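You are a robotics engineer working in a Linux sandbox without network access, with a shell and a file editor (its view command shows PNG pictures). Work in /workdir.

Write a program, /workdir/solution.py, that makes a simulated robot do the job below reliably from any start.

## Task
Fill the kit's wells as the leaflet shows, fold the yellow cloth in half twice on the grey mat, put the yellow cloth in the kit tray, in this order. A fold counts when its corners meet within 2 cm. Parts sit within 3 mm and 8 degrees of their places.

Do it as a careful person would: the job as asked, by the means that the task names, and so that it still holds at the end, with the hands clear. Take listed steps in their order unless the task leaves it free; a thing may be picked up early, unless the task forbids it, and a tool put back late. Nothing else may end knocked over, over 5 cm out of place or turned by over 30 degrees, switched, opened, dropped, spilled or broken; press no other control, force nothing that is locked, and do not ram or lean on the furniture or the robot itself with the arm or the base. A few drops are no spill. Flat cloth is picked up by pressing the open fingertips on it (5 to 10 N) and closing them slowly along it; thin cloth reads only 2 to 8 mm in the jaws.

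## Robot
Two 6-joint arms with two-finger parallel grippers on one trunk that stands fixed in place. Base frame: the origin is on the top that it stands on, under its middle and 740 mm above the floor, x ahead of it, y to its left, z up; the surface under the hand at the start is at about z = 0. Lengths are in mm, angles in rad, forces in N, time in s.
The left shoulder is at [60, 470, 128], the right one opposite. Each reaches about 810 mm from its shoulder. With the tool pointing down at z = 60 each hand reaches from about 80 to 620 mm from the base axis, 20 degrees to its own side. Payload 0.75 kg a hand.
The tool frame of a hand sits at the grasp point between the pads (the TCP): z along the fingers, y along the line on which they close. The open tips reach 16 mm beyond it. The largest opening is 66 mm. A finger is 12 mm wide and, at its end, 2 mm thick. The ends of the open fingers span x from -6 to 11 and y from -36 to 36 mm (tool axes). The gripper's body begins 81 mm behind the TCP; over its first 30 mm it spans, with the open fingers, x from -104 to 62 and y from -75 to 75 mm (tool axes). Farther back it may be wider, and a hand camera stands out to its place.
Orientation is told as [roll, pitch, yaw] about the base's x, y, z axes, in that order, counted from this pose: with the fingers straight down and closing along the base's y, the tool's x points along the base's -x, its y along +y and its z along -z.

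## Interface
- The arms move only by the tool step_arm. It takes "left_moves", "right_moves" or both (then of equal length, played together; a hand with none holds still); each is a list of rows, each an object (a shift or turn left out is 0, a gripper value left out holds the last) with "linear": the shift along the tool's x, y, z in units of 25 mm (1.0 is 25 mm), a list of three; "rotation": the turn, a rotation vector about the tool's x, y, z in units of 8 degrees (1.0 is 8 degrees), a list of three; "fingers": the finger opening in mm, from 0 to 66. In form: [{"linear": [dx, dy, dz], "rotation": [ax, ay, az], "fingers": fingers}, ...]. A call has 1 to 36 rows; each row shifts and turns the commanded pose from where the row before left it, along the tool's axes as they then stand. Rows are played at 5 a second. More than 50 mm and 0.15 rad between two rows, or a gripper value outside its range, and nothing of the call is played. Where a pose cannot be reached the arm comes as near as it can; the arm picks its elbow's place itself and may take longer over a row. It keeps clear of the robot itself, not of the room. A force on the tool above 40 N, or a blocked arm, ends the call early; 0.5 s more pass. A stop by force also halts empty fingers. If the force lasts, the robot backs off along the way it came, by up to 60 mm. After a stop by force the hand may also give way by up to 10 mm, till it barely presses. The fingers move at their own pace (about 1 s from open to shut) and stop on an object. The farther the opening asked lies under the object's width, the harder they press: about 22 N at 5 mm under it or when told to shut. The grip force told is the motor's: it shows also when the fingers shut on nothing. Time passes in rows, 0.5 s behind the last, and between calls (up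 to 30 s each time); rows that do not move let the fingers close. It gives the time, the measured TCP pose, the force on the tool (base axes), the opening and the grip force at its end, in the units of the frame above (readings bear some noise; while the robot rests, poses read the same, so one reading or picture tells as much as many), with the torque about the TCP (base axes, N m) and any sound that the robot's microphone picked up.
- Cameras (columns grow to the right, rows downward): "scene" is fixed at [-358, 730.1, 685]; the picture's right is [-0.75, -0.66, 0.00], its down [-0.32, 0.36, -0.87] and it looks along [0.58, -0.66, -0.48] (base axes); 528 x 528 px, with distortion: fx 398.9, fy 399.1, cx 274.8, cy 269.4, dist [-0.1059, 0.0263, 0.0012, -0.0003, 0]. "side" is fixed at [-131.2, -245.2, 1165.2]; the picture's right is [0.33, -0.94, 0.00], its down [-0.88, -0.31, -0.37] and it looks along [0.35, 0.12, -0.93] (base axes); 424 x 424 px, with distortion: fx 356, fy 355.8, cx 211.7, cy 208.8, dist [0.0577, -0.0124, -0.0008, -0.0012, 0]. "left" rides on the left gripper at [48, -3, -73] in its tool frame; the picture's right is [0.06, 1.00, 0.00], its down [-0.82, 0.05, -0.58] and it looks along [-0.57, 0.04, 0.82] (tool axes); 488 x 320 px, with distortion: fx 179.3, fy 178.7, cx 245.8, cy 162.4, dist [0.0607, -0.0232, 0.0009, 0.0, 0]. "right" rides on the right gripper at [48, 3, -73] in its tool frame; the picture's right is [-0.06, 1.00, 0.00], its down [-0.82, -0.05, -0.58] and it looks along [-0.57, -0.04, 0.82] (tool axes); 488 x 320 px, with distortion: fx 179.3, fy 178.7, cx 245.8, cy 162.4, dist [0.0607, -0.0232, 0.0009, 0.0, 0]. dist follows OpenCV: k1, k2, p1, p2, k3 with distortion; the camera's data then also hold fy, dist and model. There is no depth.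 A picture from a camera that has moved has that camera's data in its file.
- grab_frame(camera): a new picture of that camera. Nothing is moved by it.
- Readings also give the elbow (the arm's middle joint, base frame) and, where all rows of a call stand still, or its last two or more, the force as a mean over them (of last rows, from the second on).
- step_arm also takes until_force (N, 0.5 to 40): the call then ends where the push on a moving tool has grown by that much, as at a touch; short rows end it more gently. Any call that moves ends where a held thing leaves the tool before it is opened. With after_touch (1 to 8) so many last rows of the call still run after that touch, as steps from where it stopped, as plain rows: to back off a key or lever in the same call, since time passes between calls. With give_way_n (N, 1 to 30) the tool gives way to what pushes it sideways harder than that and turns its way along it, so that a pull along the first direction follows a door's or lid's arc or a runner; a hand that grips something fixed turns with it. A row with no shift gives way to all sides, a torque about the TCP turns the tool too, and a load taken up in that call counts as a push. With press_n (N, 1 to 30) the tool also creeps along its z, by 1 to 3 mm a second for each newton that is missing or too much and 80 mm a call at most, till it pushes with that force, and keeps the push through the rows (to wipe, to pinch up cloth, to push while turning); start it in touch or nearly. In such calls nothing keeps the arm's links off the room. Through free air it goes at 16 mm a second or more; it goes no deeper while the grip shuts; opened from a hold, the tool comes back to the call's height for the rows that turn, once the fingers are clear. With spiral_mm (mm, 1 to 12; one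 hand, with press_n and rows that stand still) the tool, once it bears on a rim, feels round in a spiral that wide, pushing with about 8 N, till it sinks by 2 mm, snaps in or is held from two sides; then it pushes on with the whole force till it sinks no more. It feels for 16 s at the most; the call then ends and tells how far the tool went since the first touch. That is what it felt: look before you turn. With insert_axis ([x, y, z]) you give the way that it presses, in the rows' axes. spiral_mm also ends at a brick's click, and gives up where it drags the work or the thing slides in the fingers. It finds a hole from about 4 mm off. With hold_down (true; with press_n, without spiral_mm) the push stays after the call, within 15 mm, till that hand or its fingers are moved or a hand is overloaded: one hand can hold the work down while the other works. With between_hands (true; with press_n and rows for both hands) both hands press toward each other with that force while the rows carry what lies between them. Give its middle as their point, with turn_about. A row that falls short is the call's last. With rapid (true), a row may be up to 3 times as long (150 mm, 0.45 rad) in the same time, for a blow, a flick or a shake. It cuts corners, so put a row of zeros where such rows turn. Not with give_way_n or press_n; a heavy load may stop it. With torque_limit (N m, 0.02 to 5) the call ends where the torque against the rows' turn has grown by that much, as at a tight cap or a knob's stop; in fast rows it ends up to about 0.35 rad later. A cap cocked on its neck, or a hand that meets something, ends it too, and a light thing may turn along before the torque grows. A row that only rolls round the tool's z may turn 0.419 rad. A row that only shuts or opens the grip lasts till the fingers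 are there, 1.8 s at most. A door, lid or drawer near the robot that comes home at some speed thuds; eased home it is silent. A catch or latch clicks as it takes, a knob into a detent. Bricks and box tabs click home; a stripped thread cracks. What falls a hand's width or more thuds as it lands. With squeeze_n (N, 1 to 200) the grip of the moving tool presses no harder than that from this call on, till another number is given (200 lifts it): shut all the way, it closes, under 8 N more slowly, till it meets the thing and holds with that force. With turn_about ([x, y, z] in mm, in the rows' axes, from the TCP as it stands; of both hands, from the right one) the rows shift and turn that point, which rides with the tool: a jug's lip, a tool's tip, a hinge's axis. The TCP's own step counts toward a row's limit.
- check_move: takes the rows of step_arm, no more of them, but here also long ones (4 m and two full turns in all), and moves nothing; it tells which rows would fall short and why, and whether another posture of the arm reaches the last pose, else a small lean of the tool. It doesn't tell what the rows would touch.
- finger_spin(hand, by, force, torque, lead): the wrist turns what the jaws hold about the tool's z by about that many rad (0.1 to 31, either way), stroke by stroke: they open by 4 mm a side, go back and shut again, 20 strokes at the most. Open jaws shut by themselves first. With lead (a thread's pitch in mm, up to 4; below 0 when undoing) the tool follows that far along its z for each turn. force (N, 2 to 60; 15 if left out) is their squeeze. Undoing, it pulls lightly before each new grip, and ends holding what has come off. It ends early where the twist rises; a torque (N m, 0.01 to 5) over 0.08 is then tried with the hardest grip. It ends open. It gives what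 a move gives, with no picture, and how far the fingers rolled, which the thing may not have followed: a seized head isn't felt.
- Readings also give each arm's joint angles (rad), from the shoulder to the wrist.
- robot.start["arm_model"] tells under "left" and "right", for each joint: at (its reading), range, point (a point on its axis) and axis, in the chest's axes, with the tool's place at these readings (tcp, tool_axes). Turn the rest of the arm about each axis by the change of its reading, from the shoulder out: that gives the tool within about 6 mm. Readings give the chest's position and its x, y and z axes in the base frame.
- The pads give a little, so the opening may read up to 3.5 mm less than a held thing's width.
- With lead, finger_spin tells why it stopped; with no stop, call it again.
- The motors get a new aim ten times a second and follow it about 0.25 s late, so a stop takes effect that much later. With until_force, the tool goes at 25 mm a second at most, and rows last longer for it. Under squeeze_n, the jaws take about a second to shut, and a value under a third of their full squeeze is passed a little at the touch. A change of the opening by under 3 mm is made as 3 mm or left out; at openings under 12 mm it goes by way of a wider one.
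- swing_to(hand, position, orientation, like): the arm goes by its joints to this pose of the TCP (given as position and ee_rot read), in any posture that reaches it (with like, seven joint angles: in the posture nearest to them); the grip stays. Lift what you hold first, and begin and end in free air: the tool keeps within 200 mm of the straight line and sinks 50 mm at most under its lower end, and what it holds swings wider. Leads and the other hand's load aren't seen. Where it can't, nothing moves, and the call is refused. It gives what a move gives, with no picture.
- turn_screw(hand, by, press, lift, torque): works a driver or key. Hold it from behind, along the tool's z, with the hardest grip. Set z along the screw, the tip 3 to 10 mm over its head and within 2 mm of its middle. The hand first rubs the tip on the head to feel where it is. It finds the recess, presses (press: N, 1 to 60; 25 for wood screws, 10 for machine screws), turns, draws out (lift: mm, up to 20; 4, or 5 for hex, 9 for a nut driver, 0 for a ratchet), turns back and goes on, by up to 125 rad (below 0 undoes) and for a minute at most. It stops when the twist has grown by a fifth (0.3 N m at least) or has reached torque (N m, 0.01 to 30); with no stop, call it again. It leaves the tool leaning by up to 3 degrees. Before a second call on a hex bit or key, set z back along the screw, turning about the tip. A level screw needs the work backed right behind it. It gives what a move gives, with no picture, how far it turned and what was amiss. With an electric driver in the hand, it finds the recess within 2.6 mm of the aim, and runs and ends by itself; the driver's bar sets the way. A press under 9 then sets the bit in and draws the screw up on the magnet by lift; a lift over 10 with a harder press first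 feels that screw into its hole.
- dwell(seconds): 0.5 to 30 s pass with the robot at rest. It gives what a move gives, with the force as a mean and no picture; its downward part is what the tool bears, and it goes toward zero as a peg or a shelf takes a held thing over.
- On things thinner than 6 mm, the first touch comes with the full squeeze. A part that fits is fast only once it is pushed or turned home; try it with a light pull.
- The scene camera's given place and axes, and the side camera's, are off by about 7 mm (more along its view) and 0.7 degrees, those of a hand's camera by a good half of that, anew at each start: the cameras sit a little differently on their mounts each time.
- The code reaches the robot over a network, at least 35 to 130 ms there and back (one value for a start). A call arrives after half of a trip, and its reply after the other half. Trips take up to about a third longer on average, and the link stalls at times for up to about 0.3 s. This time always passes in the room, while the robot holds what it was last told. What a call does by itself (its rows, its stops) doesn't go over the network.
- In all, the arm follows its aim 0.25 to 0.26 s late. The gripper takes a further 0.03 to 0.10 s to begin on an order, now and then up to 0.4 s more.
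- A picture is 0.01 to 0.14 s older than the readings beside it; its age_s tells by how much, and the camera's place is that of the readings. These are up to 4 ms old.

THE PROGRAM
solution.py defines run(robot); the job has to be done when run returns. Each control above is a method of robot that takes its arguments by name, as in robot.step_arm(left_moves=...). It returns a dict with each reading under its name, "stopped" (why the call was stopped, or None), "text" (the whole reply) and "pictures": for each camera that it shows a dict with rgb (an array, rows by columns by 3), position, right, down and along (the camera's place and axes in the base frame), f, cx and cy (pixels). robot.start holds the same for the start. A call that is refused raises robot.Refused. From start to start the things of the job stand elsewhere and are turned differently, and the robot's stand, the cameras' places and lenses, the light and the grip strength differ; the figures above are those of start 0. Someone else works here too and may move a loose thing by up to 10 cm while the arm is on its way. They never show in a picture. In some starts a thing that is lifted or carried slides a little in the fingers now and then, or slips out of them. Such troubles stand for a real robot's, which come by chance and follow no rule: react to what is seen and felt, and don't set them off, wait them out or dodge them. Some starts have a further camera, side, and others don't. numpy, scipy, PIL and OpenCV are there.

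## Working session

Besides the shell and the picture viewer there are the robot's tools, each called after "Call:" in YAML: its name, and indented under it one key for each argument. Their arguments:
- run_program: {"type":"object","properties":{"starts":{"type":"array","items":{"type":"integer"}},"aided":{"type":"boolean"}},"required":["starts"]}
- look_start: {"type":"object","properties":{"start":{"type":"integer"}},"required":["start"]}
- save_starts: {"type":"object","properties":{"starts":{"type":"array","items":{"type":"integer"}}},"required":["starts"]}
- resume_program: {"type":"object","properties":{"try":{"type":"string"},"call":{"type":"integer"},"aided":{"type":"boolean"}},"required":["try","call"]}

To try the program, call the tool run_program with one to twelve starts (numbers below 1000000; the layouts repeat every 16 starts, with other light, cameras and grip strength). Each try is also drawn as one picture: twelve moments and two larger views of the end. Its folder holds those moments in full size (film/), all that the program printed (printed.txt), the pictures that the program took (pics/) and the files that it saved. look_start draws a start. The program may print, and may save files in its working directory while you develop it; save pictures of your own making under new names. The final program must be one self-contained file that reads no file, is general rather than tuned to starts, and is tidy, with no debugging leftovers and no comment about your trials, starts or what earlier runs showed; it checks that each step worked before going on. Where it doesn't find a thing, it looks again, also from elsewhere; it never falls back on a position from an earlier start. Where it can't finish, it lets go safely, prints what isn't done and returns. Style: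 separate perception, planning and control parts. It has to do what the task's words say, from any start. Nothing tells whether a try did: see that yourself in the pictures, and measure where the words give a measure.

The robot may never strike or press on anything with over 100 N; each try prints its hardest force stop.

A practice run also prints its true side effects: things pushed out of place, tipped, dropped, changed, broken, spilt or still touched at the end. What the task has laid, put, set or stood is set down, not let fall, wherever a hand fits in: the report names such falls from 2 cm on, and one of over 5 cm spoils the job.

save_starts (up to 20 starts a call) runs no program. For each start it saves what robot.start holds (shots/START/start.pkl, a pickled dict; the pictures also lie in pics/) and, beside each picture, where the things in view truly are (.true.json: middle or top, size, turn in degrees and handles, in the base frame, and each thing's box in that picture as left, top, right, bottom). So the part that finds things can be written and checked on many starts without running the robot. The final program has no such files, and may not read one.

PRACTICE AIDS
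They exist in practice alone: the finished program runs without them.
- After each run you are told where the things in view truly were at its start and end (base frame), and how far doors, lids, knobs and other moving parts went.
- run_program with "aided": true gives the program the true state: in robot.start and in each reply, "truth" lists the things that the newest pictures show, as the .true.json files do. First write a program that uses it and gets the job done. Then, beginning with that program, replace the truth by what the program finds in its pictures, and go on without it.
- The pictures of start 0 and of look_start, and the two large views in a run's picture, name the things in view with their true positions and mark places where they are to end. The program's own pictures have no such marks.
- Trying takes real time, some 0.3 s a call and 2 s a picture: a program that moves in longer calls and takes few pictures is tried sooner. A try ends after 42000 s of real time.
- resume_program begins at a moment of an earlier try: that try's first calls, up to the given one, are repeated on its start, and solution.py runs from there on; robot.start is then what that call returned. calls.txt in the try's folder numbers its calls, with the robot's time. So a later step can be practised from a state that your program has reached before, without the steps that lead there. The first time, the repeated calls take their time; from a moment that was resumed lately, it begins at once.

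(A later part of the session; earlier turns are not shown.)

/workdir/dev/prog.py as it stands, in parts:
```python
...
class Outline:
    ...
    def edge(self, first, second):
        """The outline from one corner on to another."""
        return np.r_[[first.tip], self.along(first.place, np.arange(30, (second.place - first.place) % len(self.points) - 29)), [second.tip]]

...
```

View /tmp/a.png

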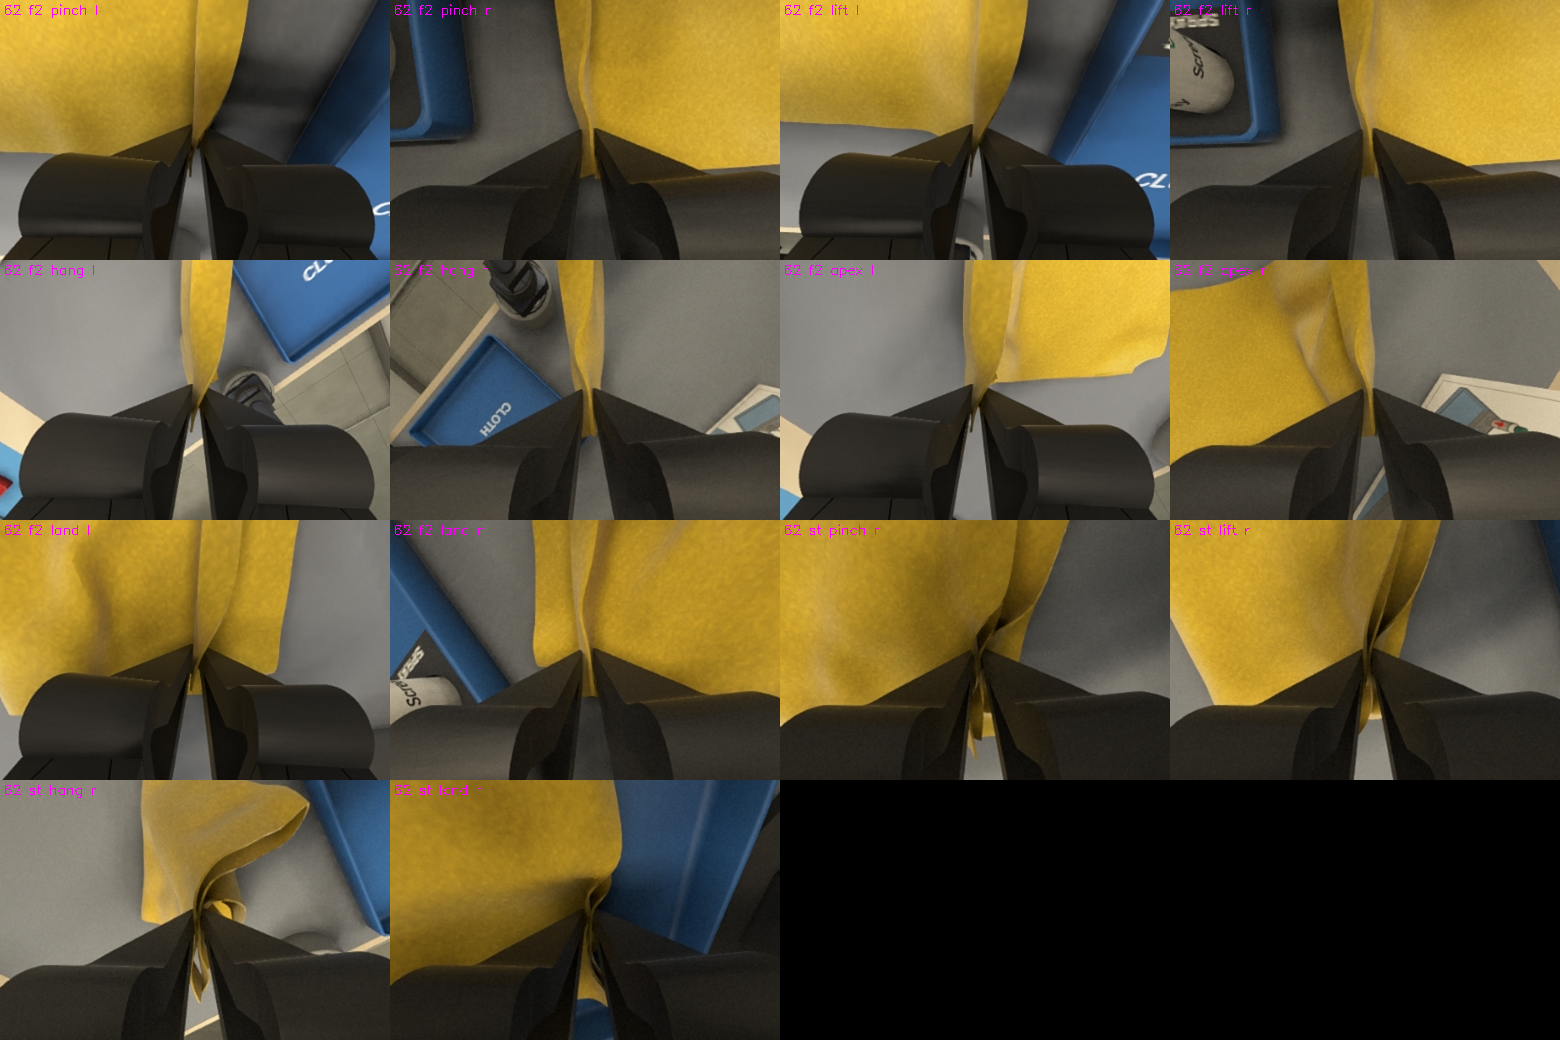

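View /tmp/s.png

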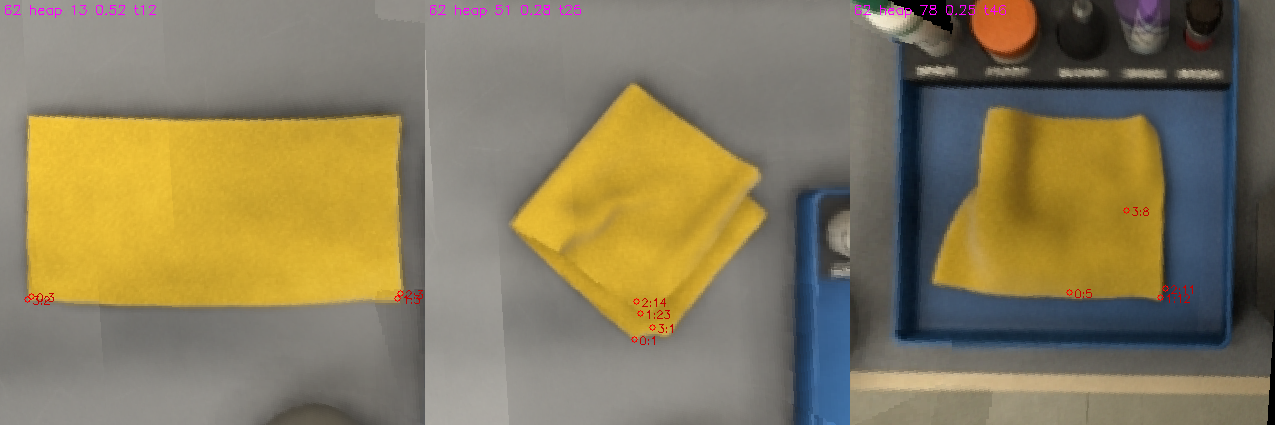

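```bash
cd /workdir
cat src/35_scene.py; cat dev/calall.py
```

```text
# ======================================================================================
# Perception: tray, mat and leaflet, and the arms' calibration on them
# ======================================================================================

def outline(half, count):
    """Points round a level rectangle of these half sides, at the height half[2]."""
    run = np.linspace(-0.85, 0.85, count)
    return np.concatenate([grid([-1, 1], run, [1]), grid(run, [-1, 1], [1])]) * half


TRAY_TEMPLATE = [("blue", np.r_[grid(np.linspace(-120, 50, 4), [-112, -60, 60, 112], [15]), grid([-120, 50], [-20, 20], [15])]),
                 ("dark", grid([78, 124], np.linspace(-112, 112, 6), [FOAM_TOP])),
                 ("not blue", outline(TRAY_RIM + [16, 16, -15], 5))]
MAT_TEMPLATE = [("not wood", outline(MAT_HALF - [12, 12, 0], 12)), ("wood", outline(MAT_HALF + [12, 12, 0], 12))]


def leaflet_face(up, across):
    """Points in the plane of the leaflet's front, by share of its height and by y."""
    spots = grid(up, across)
    return np.c_[LEAFLET_HALF[0] * (spots[:, 0] - 1), spots[:, 1], LEAFLET_HEIGHT * spots[:, 0]]


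LEAFLET_TEMPLATE = [("white", np.r_[leaflet_face([0.03, 0.86], np.linspace(-200, 200, 9)),
                                    leaflet_face(np.linspace(0.1, 0.8, 6), [-204, 204])]),
                    ("not white", np.r_[grid([-LEAFLET_HALF[0] - 9], np.linspace(-200, 200, 12), [0]),
                                        leaflet_face(np.linspace(0.03, 0.3, 5), [-222, 222])])]


def tray_edges(eye):
    """The tray's edges that show from a point in its frame: those out of blue, and those out of black."""
    blue, black = [], []
    for axis, run in ((X, 112 * Y), (Y, 116 * X)):
        for outward in (axis, -axis):
            beyond = eye @ outward - TRAY_RIM @ axis
            if abs(beyond - 10) > 30:
                size = TRAY_RIM if beyond < 0 else TRAY_FOOT
                middle = (outward + Z) * size
                blue.append(Edge.line(middle - run, middle + run, outward, 32))
    for corner, other, inward in (((1, -1), (1, 1), -X), ((1, 1), (0.6, 1), -Y), ((1, -1), (0.6, -1), Y)):
        start, end = (np.r_[ends * TRAY_INSIDE, FOAM_TOP] for ends in (np.array(corner), np.array(other)))
        if (eye - start) @ inward < 0:
            start, end = at_height(start, TRAY_RIM[2]), at_height(end, TRAY_RIM[2])
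        blue.append(Edge.line(start + 10 * unit(end - start), end - 4 * unit(end - start), inward, int(norm(end - start) / 6)))
    middle = np.array([FOAM_FRONT, 0, FOAM_TOP if eye[0] > FOAM_FRONT else TRAY_FLOOR])
    blue.append(Edge.line(middle - 116 * Y, middle + 116 * Y, X, 36))
    angles = np.linspace(0, 2 * np.pi, 20, endpoint=False)
    for part in PARTS:
        centre = np.array([WELLS_X, part.well_y, FOAM_TOP])
        rim = centre + part.well_radius * heading(angles)
        on_floor = rim + (rim - eye) * (FOAM_TOP - TRAY_FLOOR) / (eye[2] - FOAM_TOP)
        beyond = norm((on_floor - centre)[:, :2]) - part.well_radius
        blue.append(Edge.circle(centre, part.well_radius, angles[beyond < -2.5]))
        black.append(Edge.circle(centre, part.well_radius, angles[beyond > 3.5]))
    return Edge.joined(blue), Edge.joined(black)


def sight_tray(view, camera, reach):
    blue, black = tray_edges(camera.p)
    return Sighting.joined([sight(view, camera, blue, view.rgb[..., 2] - view.rgb[..., 0], reach, 12),
                            sight(view, camera, black, -view.rgb.mean(2), min(reach, 3), 6)])


def sight_mat(view, camera, reach):
    edges = [Edge.line(outward * MAT_HALF - 0.95 * run * MAT_HALF, outward * MAT_HALF + 0.95 * run * MAT_HALF, outward, 40)
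             for outward, run in ((X, Y), (-X, Y), (Y, X), (-Y, X))]
    return sight(view, camera, Edge.joined(edges), view.rgb[..., 2] - view.rgb[..., 0], reach, 14)


def finger_edges(gap):
    edges = []
    for side in (1, -1):
        near, far, back, outer, flank = np.array([[9.1, 0, 16], [-0.9, 0, 16], [-15.1, 3.3, -30], [9.1, 1.5, 16], [14.8, 10.8, -10]]) * [1, side, 1] + side * gap / 2 * Y
        for start, end, outward, count in ((near, far, Z, 6), (far, back, -X, 12), (outer, flank, X + side * Y, 12)):
            edges.append(Edge.line(start + 0.15 * (end - start), end - 0.15 * (end - start), outward, count))
    return Edge.joined(edges)


def sight_fingers(views, mount):
    """The open fingers' outline in the median of a hand's views, where all else is blurred away."""
    view, grey = views[0], np.median([v.rgb.mean(2) for v in views], 0)
    edge = finger_edges(view.gap)
    shifts = grid(*[range(-12, 13)] * 3)
    inside, outside = (view.lookup(np.minimum(grey, 110), view.project(edge.points + sign * 1.5 * edge.outward - shifts[:, None], mount))[0]
                       for sign in (-1, 1))
    twist, spread = np.r_[shifts[(outside - inside).sum(1).argmax()], 0, 0, 0], Arm.ERROR_SPREAD[13:]
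    for reach in (5, 2.5):
        found = sight(view, mount.nudged(twist), edge, -grey, reach, 12, use_hidden=True)
        twist = robust_fit(lambda x: found.misses(view, mount.nudged(x)), twist, 0, spread, reach / 10)
    return found, twist


@dataclass
class Scene:
    """What is known of the things on the table."""
    tray: Pose = None
    mat: Pose = None
    leaflet: Pose = None
    parts: dict = field(default_factory=dict)


def turned_onto_mat(view, mat):
    """The view's pose, turned by up to some degrees so that the mat lies where the view shows it."""
    turns = grid(*[np.arange(-7, 7.1, 1) * DEG] * 3)
    matrices = Rotation.from_rotvec(turns).as_matrix()
    scores = likeness(view, MAT_TEMPLATE, lambda points: (mat(points) - view.pose.p) @ matrices + view.pose.p)
    scores = scores - 0.1 * (norm(turns) / DEG) ** 2
    return view.pose.nudged(np.r_[0, 0, 0, turns[scores > scores.max() - 1].mean(0)])


def adjust(arms, views, fingers, landmarks, reaches):
    """Fits the arms' errors and the poses of landmarks, given as {sighter: pose}, to all views at once.

    Sets the errors and the views' poses; gives the landmarks' poses and how many edge points of each agree.
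    """
    count = len(Arm.ERROR_SPREAD) * len(arms)
    spread = np.r_[np.tile(Arm.ERROR_SPREAD, len(arms)), [50, 50, 0.2] * len(landmarks)]
    x = np.r_[np.concatenate([arm.errors for arm in arms.values()]), np.zeros(3 * len(landmarks))]

    def unpack(x):
        errors = dict(zip(arms, x[:count].reshape(len(arms), -1)))
        cameras = [arms[v.hand].true_pose(v.joints, errors[v.hand]) * arms[v.hand].true_mount(errors[v.hand]) for v in views]
        return errors, cameras, [on_table(pose)(move) for pose, move in zip(landmarks.values(), x[count:].reshape(-1, 3))]

    def misses(x):
        errors, cameras, poses = unpack(x)
        result = [np.concatenate([seen.misses(view, pose.inverse() * camera) for seen, view, camera in zip(found, views, cameras)])
                  for found, pose in zip(sightings, poses)]
        return result + [2 * seen.misses(view, arms[view.hand].true_mount(errors[view.hand])) for view, seen in fingers]

    poses = list(landmarks.values())
    for reach in reaches:
        sightings = [[sighter(view, pose.inverse() * view.pose, reach) for view in views] for sighter, pose in zip(landmarks, poses)]
        x = robust_fit(lambda x: np.concatenate(misses(x)), x, 0, spread, reach / 6, rounds=3)
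        errors, cameras, poses = unpack(x)
        for view, camera in zip(views, cameras):
            view.pose = camera
    for hand, arm in arms.items():
        arm.errors = errors[hand]
    return poses, [int((abs(miss) < 0.7).sum()) for miss in misses(x)[:len(poses)]]


def calibrate(arms, views):
    """Finds mat, tray and leaflet in the hands' views, and the arms' errors with which all views agree."""
    fingers = []
    for hand, arm in arms.items():
        own = [view for view in views if view.hand == hand]
        arm.errors = np.zeros(len(arm.ERROR_SPREAD))
        seen, arm.errors[13:] = sight_fingers(own, arm.mount)
        fingers.append((own[0], seen))
        for view in own:
            view.hide_fingers(arm.true_mount())
            view.pose = arm.true_pose(view.joints) * arm.true_mount()
    mat = search_table(views, MAT_TEMPLATE, np.arange(120, 420, 15), np.arange(-220, 100, 15), np.arange(-12, 13, 4) * DEG)
    for view in views:
        view.pose = turned_onto_mat(view, mat)
    (mat,), _ = adjust(arms, views, fingers, {sight_mat: mat}, (12, 8, 4))
    tray = find_tray(views)
    (mat, tray), agreeing = adjust(arms, views, fingers, {sight_mat: mat, sight_tray: tray}, (8, 5, 2.5))
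    LOG("agreeing", agreeing)
    leaflet = search_table(views, LEAFLET_TEMPLATE, np.arange(380, 640, 12), np.arange(-320, 240, 16), np.arange(-15, 16, 5) * DEG)
    return Scene(tray, mat, leaflet), agreeing


def find_tray(views):
    return search_table(views, TRAY_TEMPLATE, np.arange(0, 420, 24), np.arange(-420, 330, 24), np.arange(-180, 180, 12) * DEG, tries=6)


def fit_tray(view, tray):
    """The tray's pose as a close view shows it, or None if it isn't about where it was."""
    pose, agreeing = track([view], sight_tray, on_table(tray), [3, 3, 0.01], (6, 3, 2))
    return pose if agreeing >= 20 else None
import sys,time,os; sys.path.insert(0,'/workdir/dev')
from an import *
out={}
for f in sorted(sum((glob.glob(f'/workdir/runs/{r}_start*/log.pkl') for r in sys.argv[1:]),[])):
    run=f.split('/')[-2]; L=load(run); g=[i for i,c in grabs(L)]
    if len(g)<16: continue
    d,views=rebuild(L,g[15]+1); t=time.time()
    scene,ag=calibrate(d.arms,views); T=L['calls'][0]['truth']; tc=T['kit tray']['centre']; off=scene.tray*placed(tc[0],tc[1],0).inverse()
    lf=[c['truth'].get('leaflet') for c in L['calls'][:28]][-1]
    print(run,round(time.time()-t),ag,scene.tray.p[:2],round(scene.tray.yaw/DEG,1),'mat',(scene.mat.p-off([tc[0]+147,-70,0]))[:2],'leaf',(scene.leaflet.p-off(lf['centre']))[:2],round((scene.leaflet.yaw-off.yaw)/DEG-lf['yaw']-90,1))
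    _,allv=rebuild(L)
    for v in allv: a=d.arms[v.hand]; v.pose=a.true_pose(v.joints)*a.true_mount(); v.hide_fingers(a.true_mount()); v.rgb=v.rgb.astype(np.uint8); v._colours={}
    pickle.dump((d.arms,scene,allv,off),open(f'/tmp/cal_{run}.pkl','wb'))
```

```bash
cd /workdir; cat src/30_views.py; cat src/50_paths.py
```

```text
# ======================================================================================
# Perception: pictures
# ======================================================================================

class View:
    """A picture with its lens and the best known pose of its camera."""

    def __init__(self, picture):
        self.rgb = np.asarray(picture["rgb"], np.float32)
        self.focal = np.array([picture["f"], picture.get("fy", picture["f"])], float)
        self.centre = np.array([picture["cx"], picture["cy"]], float)
        self.distortion = np.array(picture.get("dist", np.zeros(5)), float)
        axes = Rotation.from_matrix(np.array([picture["right"], picture["down"], picture["along"]]).T)
        self.pose = self.read_pose = Pose(picture["position"], axes.as_matrix())
        self.hidden = np.zeros(self.rgb.shape[:2], np.uint8)
        self.hand = self.joints = self.gap = None
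        self._colours = {}

    def project(self, points, pose=None):
        """Pixels of points; those behind the camera land far outside the picture."""
        local = (pose or self.pose).inverse()(points)
        depth = np.maximum(local[..., 2], 1e-3)
        x, y = local[..., 0] / depth, local[..., 1] / depth
        k1, k2, p1, p2, k3 = self.distortion
        bx, by = np.clip(x, -2, 2), np.clip(y, -2, 2)
        r2 = np.minimum(x * x + y * y, 3.2)
        gain = 1 + r2 * (k1 + r2 * (k2 + r2 * k3))
        return self.centre + self.focal * np.stack([x * gain + 2 * p1 * bx * by + p2 * (r2 + 2 * bx * bx),
                                                    y * gain + p1 * (r2 + 2 * by * by) + 2 * p2 * bx * by], -1)

    def rays(self, pixels):
        scaled = (np.asarray(pixels, float).reshape(-1, 1, 2) - self.centre) / self.focal
        flat = cv2.undistortPoints(scaled, np.eye(3), self.distortion)[:, 0]
        return unit(np.c_[flat, np.ones(len(flat))] @ self.pose.R.T)

    def hide(self, points, pose=None, border=3):
        """Marks the outline of a convex thing as hiding what lies behind it."""
        pixels = np.clip(self.project(points, pose), -3000, 3000).astype(np.int32)
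        hull = cv2.convexHull(pixels)
        cv2.fillConvexPoly(self.hidden, hull, 1)
        cv2.polylines(self.hidden, [hull], True, 1, 2 * border)

    def hide_small(self, points, radius):
        """Marks balls of this radius round the points as hiding what lies behind them."""
        depths = self.pose.inverse()(points)[:, 2]
        for pixel, depth in zip(self.project(points[depths > 30]), depths[depths > 30]):
            cv2.circle(self.hidden, tuple(np.clip(pixel, -999, 999).astype(int).tolist()), int(self.focal[0] * radius / depth) + 1, 1, -1)

    def hide_fingers(self, mount, border=3, least_x=-np.inf):
        """Starts the hidden area anew with the hand's fingers, as far as they lie beyond least_x."""
        self.hidden = np.zeros_like(self.hidden)
        for side, piece in itertools.product((1, -1), np.maximum(FINGER_PIECES, [least_x, -np.inf, -np.inf])):
            self.hide((piece + self.gap / 2 * Y) * [1, side, 1], mount, border)

    def lookup(self, image, pixels):
        """The image's values at these pixels, and whether each is in the picture and not hidden."""
        height, width = self.hidden.shape
        u, v = np.rint(np.clip(pixels[..., 0], 0, width - 1)).astype(int), np.rint(np.clip(pixels[..., 1], 0, height - 1)).astype(int)
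        seen = (u > 0) & (u < width - 1) & (v > 0) & (v < height - 1) & (self.hidden[v, u] == 0)
        return image[v, u], seen

    @property
    def balanced(self):
        """The picture with its colour cast and brightness taken out, the grey mat being 1."""
        if "balanced" not in self._colours:
            colours, seen = self.lookup(self.rgb, self.project(grid(range(0, 440, 15), range(-500, 380, 15), [0])))
            grey = seen & (np.ptp(colours, axis=1) < 0.25 * colours.max(1)) & (colours.mean(1) > 70)
            mat = np.median(colours[grey], 0) if grey.sum() > 20 else np.array([135, 135, 145])
            self._colours["balanced"] = (self.rgb / mat).astype(np.float32)
        return self._colours["balanced"]

    @property
    def yellowness(self):
        """About 1 on the cloth and 0 on the mat, and in proportion where the two blend."""
        r, g, b = np.moveaxis(self.balanced, -1, 0)
        light = cv2.GaussianBlur((r + g + b) / 3, (0, 0), 1.5) + 0.1
        return cv2.GaussianBlur((g - b - 2 * np.maximum(r - g - 0.35 * light, 0) - 2 * np.maximum(g - r - 0.1 * light, 0)) / light, (0, 0), 0.5)

    def colour(self, name):
        """A map from -1 to 1 of how much each pixel is of the named colour; "not blue" and such work too."""
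        if name.startswith("not "):
            return -self.colour(name[4:])
        if name not in self._colours:
            r, g, b = np.moveaxis(cv2.GaussianBlur(self.balanced, (0, 0), 0.7), -1, 0)
            light = (r + g + b) / 3
            tests = COLOURS[name](r / (light + 0.1), g / (light + 0.1), b / (light + 0.1), light)
            self._colours[name] = np.clip(np.min(tests, 0) / 0.08, -1, 1).astype(np.float32)
        return self._colours[name]


# Each colour is a list of tests that must be positive, on the shares of r, g and b and on the lightness.
COLOURS = {
    "blue": lambda r, g, b, light: [b - r - 0.33, g - r - 0.08, b - g, light - 0.3],
    "wood": lambda r, g, b, light: [r - b - 0.22, 0.7 - (r - b), light - 0.75],
    "mat": lambda r, g, b, light: [0.16 - abs(r - b), 0.16 - abs(g - b), light - 0.62, 1.28 - light],
    "white": lambda r, g, b, light: [0.3 - abs(r - b), light - 1.28],
    "dark": lambda r, g, b, light: [0.3 - abs(r - b), 0.58 - light],
    "black": lambda r, g, b, light: [0.3 - abs(r - b), 0.3 * (0.45 - light)],
    "yellow": lambda r, g, b, light: [g - b - 0.45, 0.42 - (r - g), r - g + 0.1],
    "orange": lambda r, g, b, light: [r - g - 0.42, g - b - 0.12],
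    "red": lambda r, g, b, light: [r - g - 0.35, 0.15 - abs(g - b)],
    "green": lambda r, g, b, light: [g - r - 0.25, g - b - 0.05],
    "purple": lambda r, g, b, light: [b - g - 0.28, r - g - 0.05],
}


def likeness(view, template, place):
    """How well a view agrees with a template, a list of (colour, points), for each of many places.

    place maps the template's points to an array of places by points by 3.
    """
    total = 0
    for colour, points in template:
        values, seen = view.lookup(view.colour(colour), view.project(place(points)))
        total = total + (values * seen).sum(-1)
    return total


def likeness_on_table(views, template, places):
    """The same summed over views, for places given as rows of x, y and yaw."""
    forward = heading(places[:, 2])[:, None]
    left, origin = np.cross(Z, forward), (places * [1, 1, 0])[:, None]
    spread = {id(p): origin + p[:, :1] * forward + p[:, 1:2] * left + p[:, 2:] * Z for _, p in template}
    return sum(likeness(view, template, lambda points: spread[id(points)]) for view in views)


def search_table(views, template, xs, ys, yaws, tries=1):
    """The best place of a template: on a grid, then on a finer grid round each of the best few."""
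    places, results = grid(xs, ys, yaws), []
    steps = np.array([axis[1] - axis[0] for axis in (xs, ys, yaws)])
    coarse = likeness_on_table(views, template, places)
    for _ in range(tries):
        best = places[coarse.argmax()]
        coarse[(abs(places - best) < 1.5 * steps).all(1)] = -np.inf
        near = best + steps * grid(*[np.linspace(-1, 1, 9)] * 3)
        scores = likeness_on_table(views, template, near)
        results.append((scores.max(), near[scores >= scores.max() - 0.02 * abs(scores.max())].mean(0)))
    return placed(*max(results, key=lambda result: result[0])[1])


@dataclass
class Edge:
    """Points on an edge of a thing, each with the edge's direction and a direction out of the thing."""
    points: np.ndarray
    along: np.ndarray
    outward: np.ndarray

    @staticmethod
    def line(start, end, outward, count):
        points = np.linspace(start, end, count)
        return Edge(points, np.tile(unit(points[-1] - points[0]), (count, 1)), np.tile(outward, (count, 1)))

    @staticmethod
    def circle(centre, radius, angles):
        outward = heading(angles)
        return Edge(centre + radius * outward, np.cross(Z, outward), outward)

    @staticmethod
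    def joined(edges):
        return Edge(*(np.concatenate([getattr(e, name) for e in edges]) for name in ("points", "along", "outward")))


@dataclass
class Sighting:
    """Where a view shows the points of an edge; only the offset across the edge is known."""
    points: np.ndarray
    pixels: np.ndarray
    across: np.ndarray

    def misses(self, view, camera):
        """Offsets in pixels, were the camera at this pose in the edge's own frame."""
        return ((view.project(self.points, camera) - self.pixels) * self.across).sum(1)

    @staticmethod
    def joined(sightings):
        return Sighting(*(np.concatenate([getattr(s, name) for s in sightings]) for name in ("points", "pixels", "across")))


def sight(view, camera, edge, image, reach, least_step, use_hidden=False):
    """Finds, within reach pixels of each point of an edge, where the image falls most steeply outward.

    In an image with several channels any change of colour counts.
    """
    pixels = view.project(edge.points, camera)
    seen = view.lookup(view.hidden, pixels)[1] | use_hidden
    edge, pixels = Edge(edge.points[seen], edge.along[seen], edge.outward[seen]), pixels[seen]
    along = unit(view.project(edge.points + 0.1 * edge.along, camera) - pixels)
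    across = along[:, ::-1] * [-1, 1]
    across *= np.sign(((view.project(edge.points + 0.1 * edge.outward, camera) - pixels) * across).sum(1))[:, None]
    offsets = np.arange(-reach - 0.75, reach + 0.76, 0.25)
    spots = (pixels[:, None, None] + offsets[:, None, None] * across[:, None, None]
             + np.array([-1, 0, 1])[:, None] * along[:, None, None])
    profile = np.stack([map_coordinates(channel, [spots[..., 1], spots[..., 0]], order=1, mode="nearest").mean(2)
                        for channel in np.moveaxis(np.atleast_3d(image), -1, 0)], -1)
    step, offsets = profile[:, :-6] - profile[:, 6:], offsets[3:-3]
    step = step[..., 0] if image.ndim == 2 else norm(step)
    peak, height = step.argmax(1), step.max(1)
    weight = np.maximum(step - height[:, None] / 2, 0) * (abs(offsets - offsets[peak, None]) < 1.6) + 1e-9
    found = pixels + across * (weight @ offsets / weight.sum(1))[:, None]
    good = (height > least_step) & (peak > 0) & (peak < len(offsets) - 1) & (view.lookup(view.hidden, found)[1] | use_hidden)
    return Sighting(edge.points[good], found[good], across[good])


def track(views, sighter, place, spread, reaches):
    """Fits a thing's pose, place(unknowns), to its edges; gives it and the count of edge points that agree."""
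    def misses(x):
        frame = place(x).inverse()
        return np.concatenate([seen.misses(view, frame * view.pose) for view, seen in zip(views, found)])

    x = np.zeros(len(spread))
    for reach in reaches:
        found = [sighter(view, place(x).inverse() * view.pose, reach) for view in views]
        x = robust_fit(misses, x, 0, np.array(spread, float), reach / 6, rounds=3)
    return place(x), int((abs(misses(x)) < 0.7).sum())


def on_table(pose):
    """The ways in which a thing can move on the table: along x, along y and in yaw."""
    return lambda x: pose.nudged(np.array([x[0], x[1], 0, 0, 0, x[2]]))


# ======================================================================================
# Planning: paths
# ======================================================================================

def between(arm, start, end):
    """A function that gives the poses on the straight way from start (0) to end (1), and the turn on it.

    The tool spins about its own axis the way round that the wrist allows.
    """
    swing = np.cross(start.R[:, 2], end.R[:, 2])
    swing = unit(swing) * np.arctan2(norm(swing), start.R[:, 2] @ end.R[:, 2])
    spin = rotation_vector((rotation(swing) @ start.R).T @ end.R)[2]
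    first, last = arm.joints(start), arm.joints(end)
    allowed = (last[5] - first[5]) - (last[0] - first[0])
    spin += 2 * np.pi * np.round((allowed - spin) / (2 * np.pi))

    def pose(share):
        return Pose(start.p + share * (end.p - start.p), rotation(share * swing) @ start.R @ rotation(share * spin * Z))
    return pose, np.hypot(norm(swing), spin)


def nearest_on_path(poses, point):
    """The pose on the lines through these poses that lies nearest to a point."""
    options = []
    for start, end in zip(poses, poses[1:]):
        line = end.p - start.p
        share = np.clip((point - start.p) @ line / max(line @ line, 1e-9), 0, 1)
        options.append(Pose(start.p + share * line, start.R @ rotation(share * rotation_vector(start.R.T @ end.R))))
    return min(options, key=lambda pose: norm(pose.p - point))


def joint_paths(arms, routes, speed):
    """Joint angles for each row of routes that are passed together, leg by leg, easing in and out."""
    count = max(len(route) for route in routes.values())
    routes = {name: route + route[-1:] * (count - len(route)) for name, route in routes.items()}
    legs, rows = [], []
    for index in range(count - 1):
        ways = {name: between(arms[name], *route[index:index + 2]) for name, route in routes.items()}
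        length = max(norm(route[index + 1].p - route[index].p) for route in routes.values())
        legs.append({name: way[0] for name, way in ways.items()})
        rows.append(max(length / min(speed / 5, 42), max(way[1] for way in ways.values()) / 0.12, 1e-6))
    ends = np.r_[0, np.cumsum(rows)]
    pace = np.ones(int(np.ceil(ends[-1])) + (ends[-1] > 1))
    pace[[0, -1]] = 0.5
    paths = {name: [] for name in routes}
    for time in np.cumsum(pace) / pace.sum() * ends[-1]:
        index = min(np.searchsorted(ends, time) - 1, count - 2)
        for name, path in paths.items():
            path.append(arms[name].joints(legs[index][name]((time - ends[index]) / rows[index])))
    return paths


# ======================================================================================
# Planning: keeping clear of things
# ======================================================================================

# The robot's own mast and arm feet: x, y, radius and height.
ROBOT_FOOTPRINTS = [(0, 0, 51, 42), (0, 0, 45, 120), (-18, 0, 38, 600), (60, 470, 108, 18), (60, -470, 108, 18),
                    (60, 470, 80, 200), (60, -470, 80, 200)]


def round_things(scene, points, margin, without):
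    """Upright cylinders, as x, y, radius and height, that make up the robot and the parts within a margin of the points."""
    discs = list(ROBOT_FOOTPRINTS)
    for part, pose in scene.parts.items():
        if part not in without:
            lean = norm(pose.R[:2, 2])
            for z in np.linspace(part.height, 0, 9):
                radius = max(part.radius_at(z - 8 * (z > 8)), 5)
                discs.append((*pose(z * Z)[:2], radius, pose(z * Z)[2] + lean * radius))
    discs = np.array(discs, float)
    outside = np.maximum(points.min(0)[:2] - discs[:, :2], discs[:, :2] - points.max(0)[:2]).max(1)
    return discs[(outside < discs[:, 2] + margin) & (points[:, 2].min() < discs[:, 3] + margin)]


def needed_lift(scene, points, margin, without=()):
    """How far each set of points has to rise to keep a margin from all on the table."""
    flat = points.reshape(-1, 3)
    top = np.full(len(flat), -float(margin))
    if scene.tray not in without:
        on_tray = (abs(scene.tray.inverse()(flat)[:, :2]) < TRAY_RIM[:2] + margin).all(1)
        top[on_tray] = TRAY_RIM[2]
    x, y, _ = abs(scene.leaflet.inverse()(flat)).T - (margin + 4)
    top = np.maximum(top, np.where((y < LEAFLET_HALF[1]) & (x < LEAFLET_HALF[0]), LEAFLET_HEIGHT * (1 - np.maximum(x, 0) / LEAFLET_HALF[0]), -margin))
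    for x, y, radius, height in round_things(scene, flat, margin, without):
        near = (flat[:, 0] - x) ** 2 + (flat[:, 1] - y) ** 2 < (radius + margin) ** 2
        top[near] = np.maximum(top[near], height)
    return np.maximum(top + margin - flat[:, 2], 0).reshape(points.shape[:-1]).max(-1)


def room_for(scene, points, without=(), most=16.0):
    """The margin, from 0 to most, that each set of points keeps from all on the table; 0 too if it dips into the table."""
    flat = points.reshape(-1, 3)
    z = flat[:, 2]
    room = np.where(z < 0, 0, most)
    if scene.tray not in without:
        x, y, _ = local = scene.tray.inverse()(flat).T
        in_bay = np.min([TRAY_INSIDE[0] + x, FOAM_FRONT - x, TRAY_INSIDE[1] - abs(y)], 0) * (z > TRAY_FLOOR)
        room = np.minimum(room, np.maximum((abs(local.T) - TRAY_RIM).max(1), in_bay))
    x, y, _ = abs(scene.leaflet.inverse()(flat)).T - 4
    slope = LEAFLET_HEIGHT / LEAFLET_HALF[0]
    room = np.minimum(room, np.max([y - LEAFLET_HALF[1], z - LEAFLET_HEIGHT, (z - LEAFLET_HEIGHT + slope * x) / np.hypot(1, slope)], 0))
    for x, y, radius, height in round_things(scene, flat, most, without):
        room = np.minimum(room, np.maximum(np.hypot(flat[:, 0] - x, flat[:, 1] - y) - radius, z - height))
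    return np.maximum(room, 0).reshape(points.shape[:-1]).min(-1)


def room_beside(other, surfaces, most=16.0):
    """The same for the margin of each of an arm's surfaces from the other arm's, both as they are and as the robot takes them."""
    distances = [cKDTree(other[kind]).query(surfaces[..., kind, :, :], distance_upper_bound=most + 15)[0].min(-1) for kind in (0, 1)]
    return np.clip(np.min(distances, 0) - 14, 0, most)


def route_over(arm, scene, start, end, body, margin, without=(), via=None):
    """Poses from above start to above end, as low as the points of body, in the tool frame, can pass."""
    way, turn = between(arm, start, end)
    shares = np.linspace(0, 1, 3 + int(max(norm(end.p - start.p), 100 * turn) / 15))
    bend = np.zeros(3) if via is None else via
    poses = [way(share).shifted(np.sin(np.pi * share) * bend) for share in shares]
    lifts = needed_lift(scene, np.array([pose(body) for pose in poses]), margin, without)
    heights = np.array([pose.p[2] for pose in poses]) + lifts
    apart = np.maximum(abs(np.arange(len(poses))[:, None] - np.arange(len(poses))) - 2, 0)
    heights = (heights - 18 * apart).max(1)
    return [Pose(at_height(pose.p, z), pose.R) for pose, z in zip(poses, heights)]


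def lowest_route(arm, scene, start, end, body, margin, without=()):
    """Of the straight route and some bent ones within reach, the one that stays lowest."""
    aside = unit(np.cross(end.p - start.p, Z))
    routes = [route_over(arm, scene, start, end, body, margin, without, bend * aside) for bend in (0, 25, -25, 50, -50, 85, -85)]

    def cost(route):
        points = np.array([pose.p for pose in route])
        beyond_reach = min(arm.margin(arm.joints(pose)) for pose in route) < 0
        return 1e3 * beyond_reach + points[:, 2].max() + points[:, 2].mean() + 0.1 * norm(np.diff(points, axis=0)).sum()
    return min(routes, key=cost)


def swing_rows(arm, postures):
    """Joint angles for each row of a swing that takes the joints evenly from each posture to the next."""
    rows = []
    for start, end in zip(postures, postures[1:]):
        poses = [arm.read_pose(q) for q in np.linspace(start, end, 13)]
        steps = [first.inverse() * second for first, second in zip(poses, poses[1:])]
        count = 12 * max(max(norm(step.p) / 42, norm(rotation_vector(step.R)) / 0.12) for step in steps)
        rows += list(np.linspace(start, end, int(count) + 2)[1:])
    return rows


def free_swing(arm, scene, start, end, body, other):
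    """The rows of a swing from one posture to another, by way of higher and drawn-back poses if room needs that."""
    def retreat(q, rise, back, ahead):
        pose = arm.true_pose(q)
        return arm.within_reach(arm.joints(pose.shifted(rise * Z + ahead * X + back * unit((arm.shoulder - pose.p) * [1, 1, 0]))))

    def room(rows):
        surfaces = np.array([arm.surfaces(q, body) for q in rows])
        return np.min([room_for(scene, surfaces[:, 0]), room_beside(other, surfaces), surfaces[:, 0, :, 2].min(1) - 30], 0).min()

    enough, best = min(room([start, end]), 14) - 1, (-np.inf, None)
    for first, last in sorted(itertools.product([(0, 0, 0), (70, 0, 0), (70, 90, 0), (160, 0, 0), (160, 160, 0), (60, 40, 120)], repeat=2), key=np.sum):
        rows = swing_rows(arm, [start] + [retreat(q, *way) for q, way in ((start, first), (end, last)) if any(way)] + [end])
        best = max(best, (room(rows), rows), key=lambda option: option[0])
        if best[0] >= enough:
            break
    if best[0] < min(enough, 3):
        raise Hindered("there is no clear way for a hand")
    return best[1]


# ======================================================================================
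# Planning: grasps
# ======================================================================================

YAWS = np.arange(-180, 180, 15) * DEG


def open_gap(part):
    return min(2 * part.radius_at(part.grip_height) + 20, FULL_GAP)


def release_gap(part):
    return max(2 * part.radius_at(part.grip_height), 2 * part.radii[-1]) + 9


def merits(arm, scene, poses, gap, without):
    """How good each tool pose is, by its room and by the arm's ease there and above it; very low if impossible."""
    room = room_for(scene, np.array([pose(hand_points(gap)) for pose in poses]), without)
    joints = np.array([arm.joints(pose) for pose in poses])
    ease = np.array([min(arm.margin(q), arm.margin(arm.joints(pose.shifted(70 * Z)))) for q, pose in zip(joints, poses)])
    return room + 12 * np.minimum(ease, 0.35) - 1e3 * ((room < 2) | (ease < 0.03)), joints


def plan_transfer(arm, scene, part):
    """The best tool pose to grasp a standing part with, and the part's pose in its well that goes with it."""
    standing, best = scene.parts[part], (-500, None, None)
    for pitch in np.array([0, -12, 12, -25, -38, -50]) * DEG:
        grasps = [tool_pose(standing(part.grip_height * Z), yaw, pitch) * Pose(-PAD) for yaw in YAWS]
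        seats = [scene.tray * part.well * placed(0, 0, yaw) for yaw in YAWS]
        hold = tool_pose(part.grip_height * Z, 0, pitch) * Pose(-PAD)
        picking, from_joints = merits(arm, scene, grasps, open_gap(part), [part])
        placing, to_joints = merits(arm, scene, [seat * hold for seat in seats], release_gap(part), [part, scene.tray])
        merit = picking[:, None] + placing - 2 * abs(from_joints[:, 5:] - to_joints[:, 5]) - 10 * abs(pitch) - 0.5 * abs(to_joints[:, 5])
        pick, place = np.unravel_index(merit.argmax(), merit.shape)
        if merit[pick, place] > best[0]:
            best = merit[pick, place], grasps[pick], seats[place]
    if best[1] is None:
        raise Unfinished(f"the hand can't get at the {part.name}")
    return best[1:]


# Spots from which views take in all the table that the right hand works on.
SEARCH_SPOTS = np.array([(380, -380, 0), (320, -60, 0), (150, -220, 0), (260, 120, 0), (330, -540, 0), (520, -330, 0)], float)


def lookouts(arm, spot):
    """Two tool poses from which the hand's camera sees a spot of the table from different sides."""
    outward, chosen = bearing(spot - arm.shoulder), []
    for turn in (-35 * DEG, 35 * DEG):
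        options = [tool_pose(at_height(spot - back * heading(outward + turn * share), 215), outward + turn * share, pitch * DEG)
                   for back, pitch, share in ((30, 5, 1), (90, -10, 1), (160, -25, 0.6), (260, -35, 0.3))]
        chosen += [pose for pose in options if arm.margin(arm.joints(pose)) > 0.08 and norm((pose.p - arm.shoulder)[:2]) > 200][:1]
    return chosen
```

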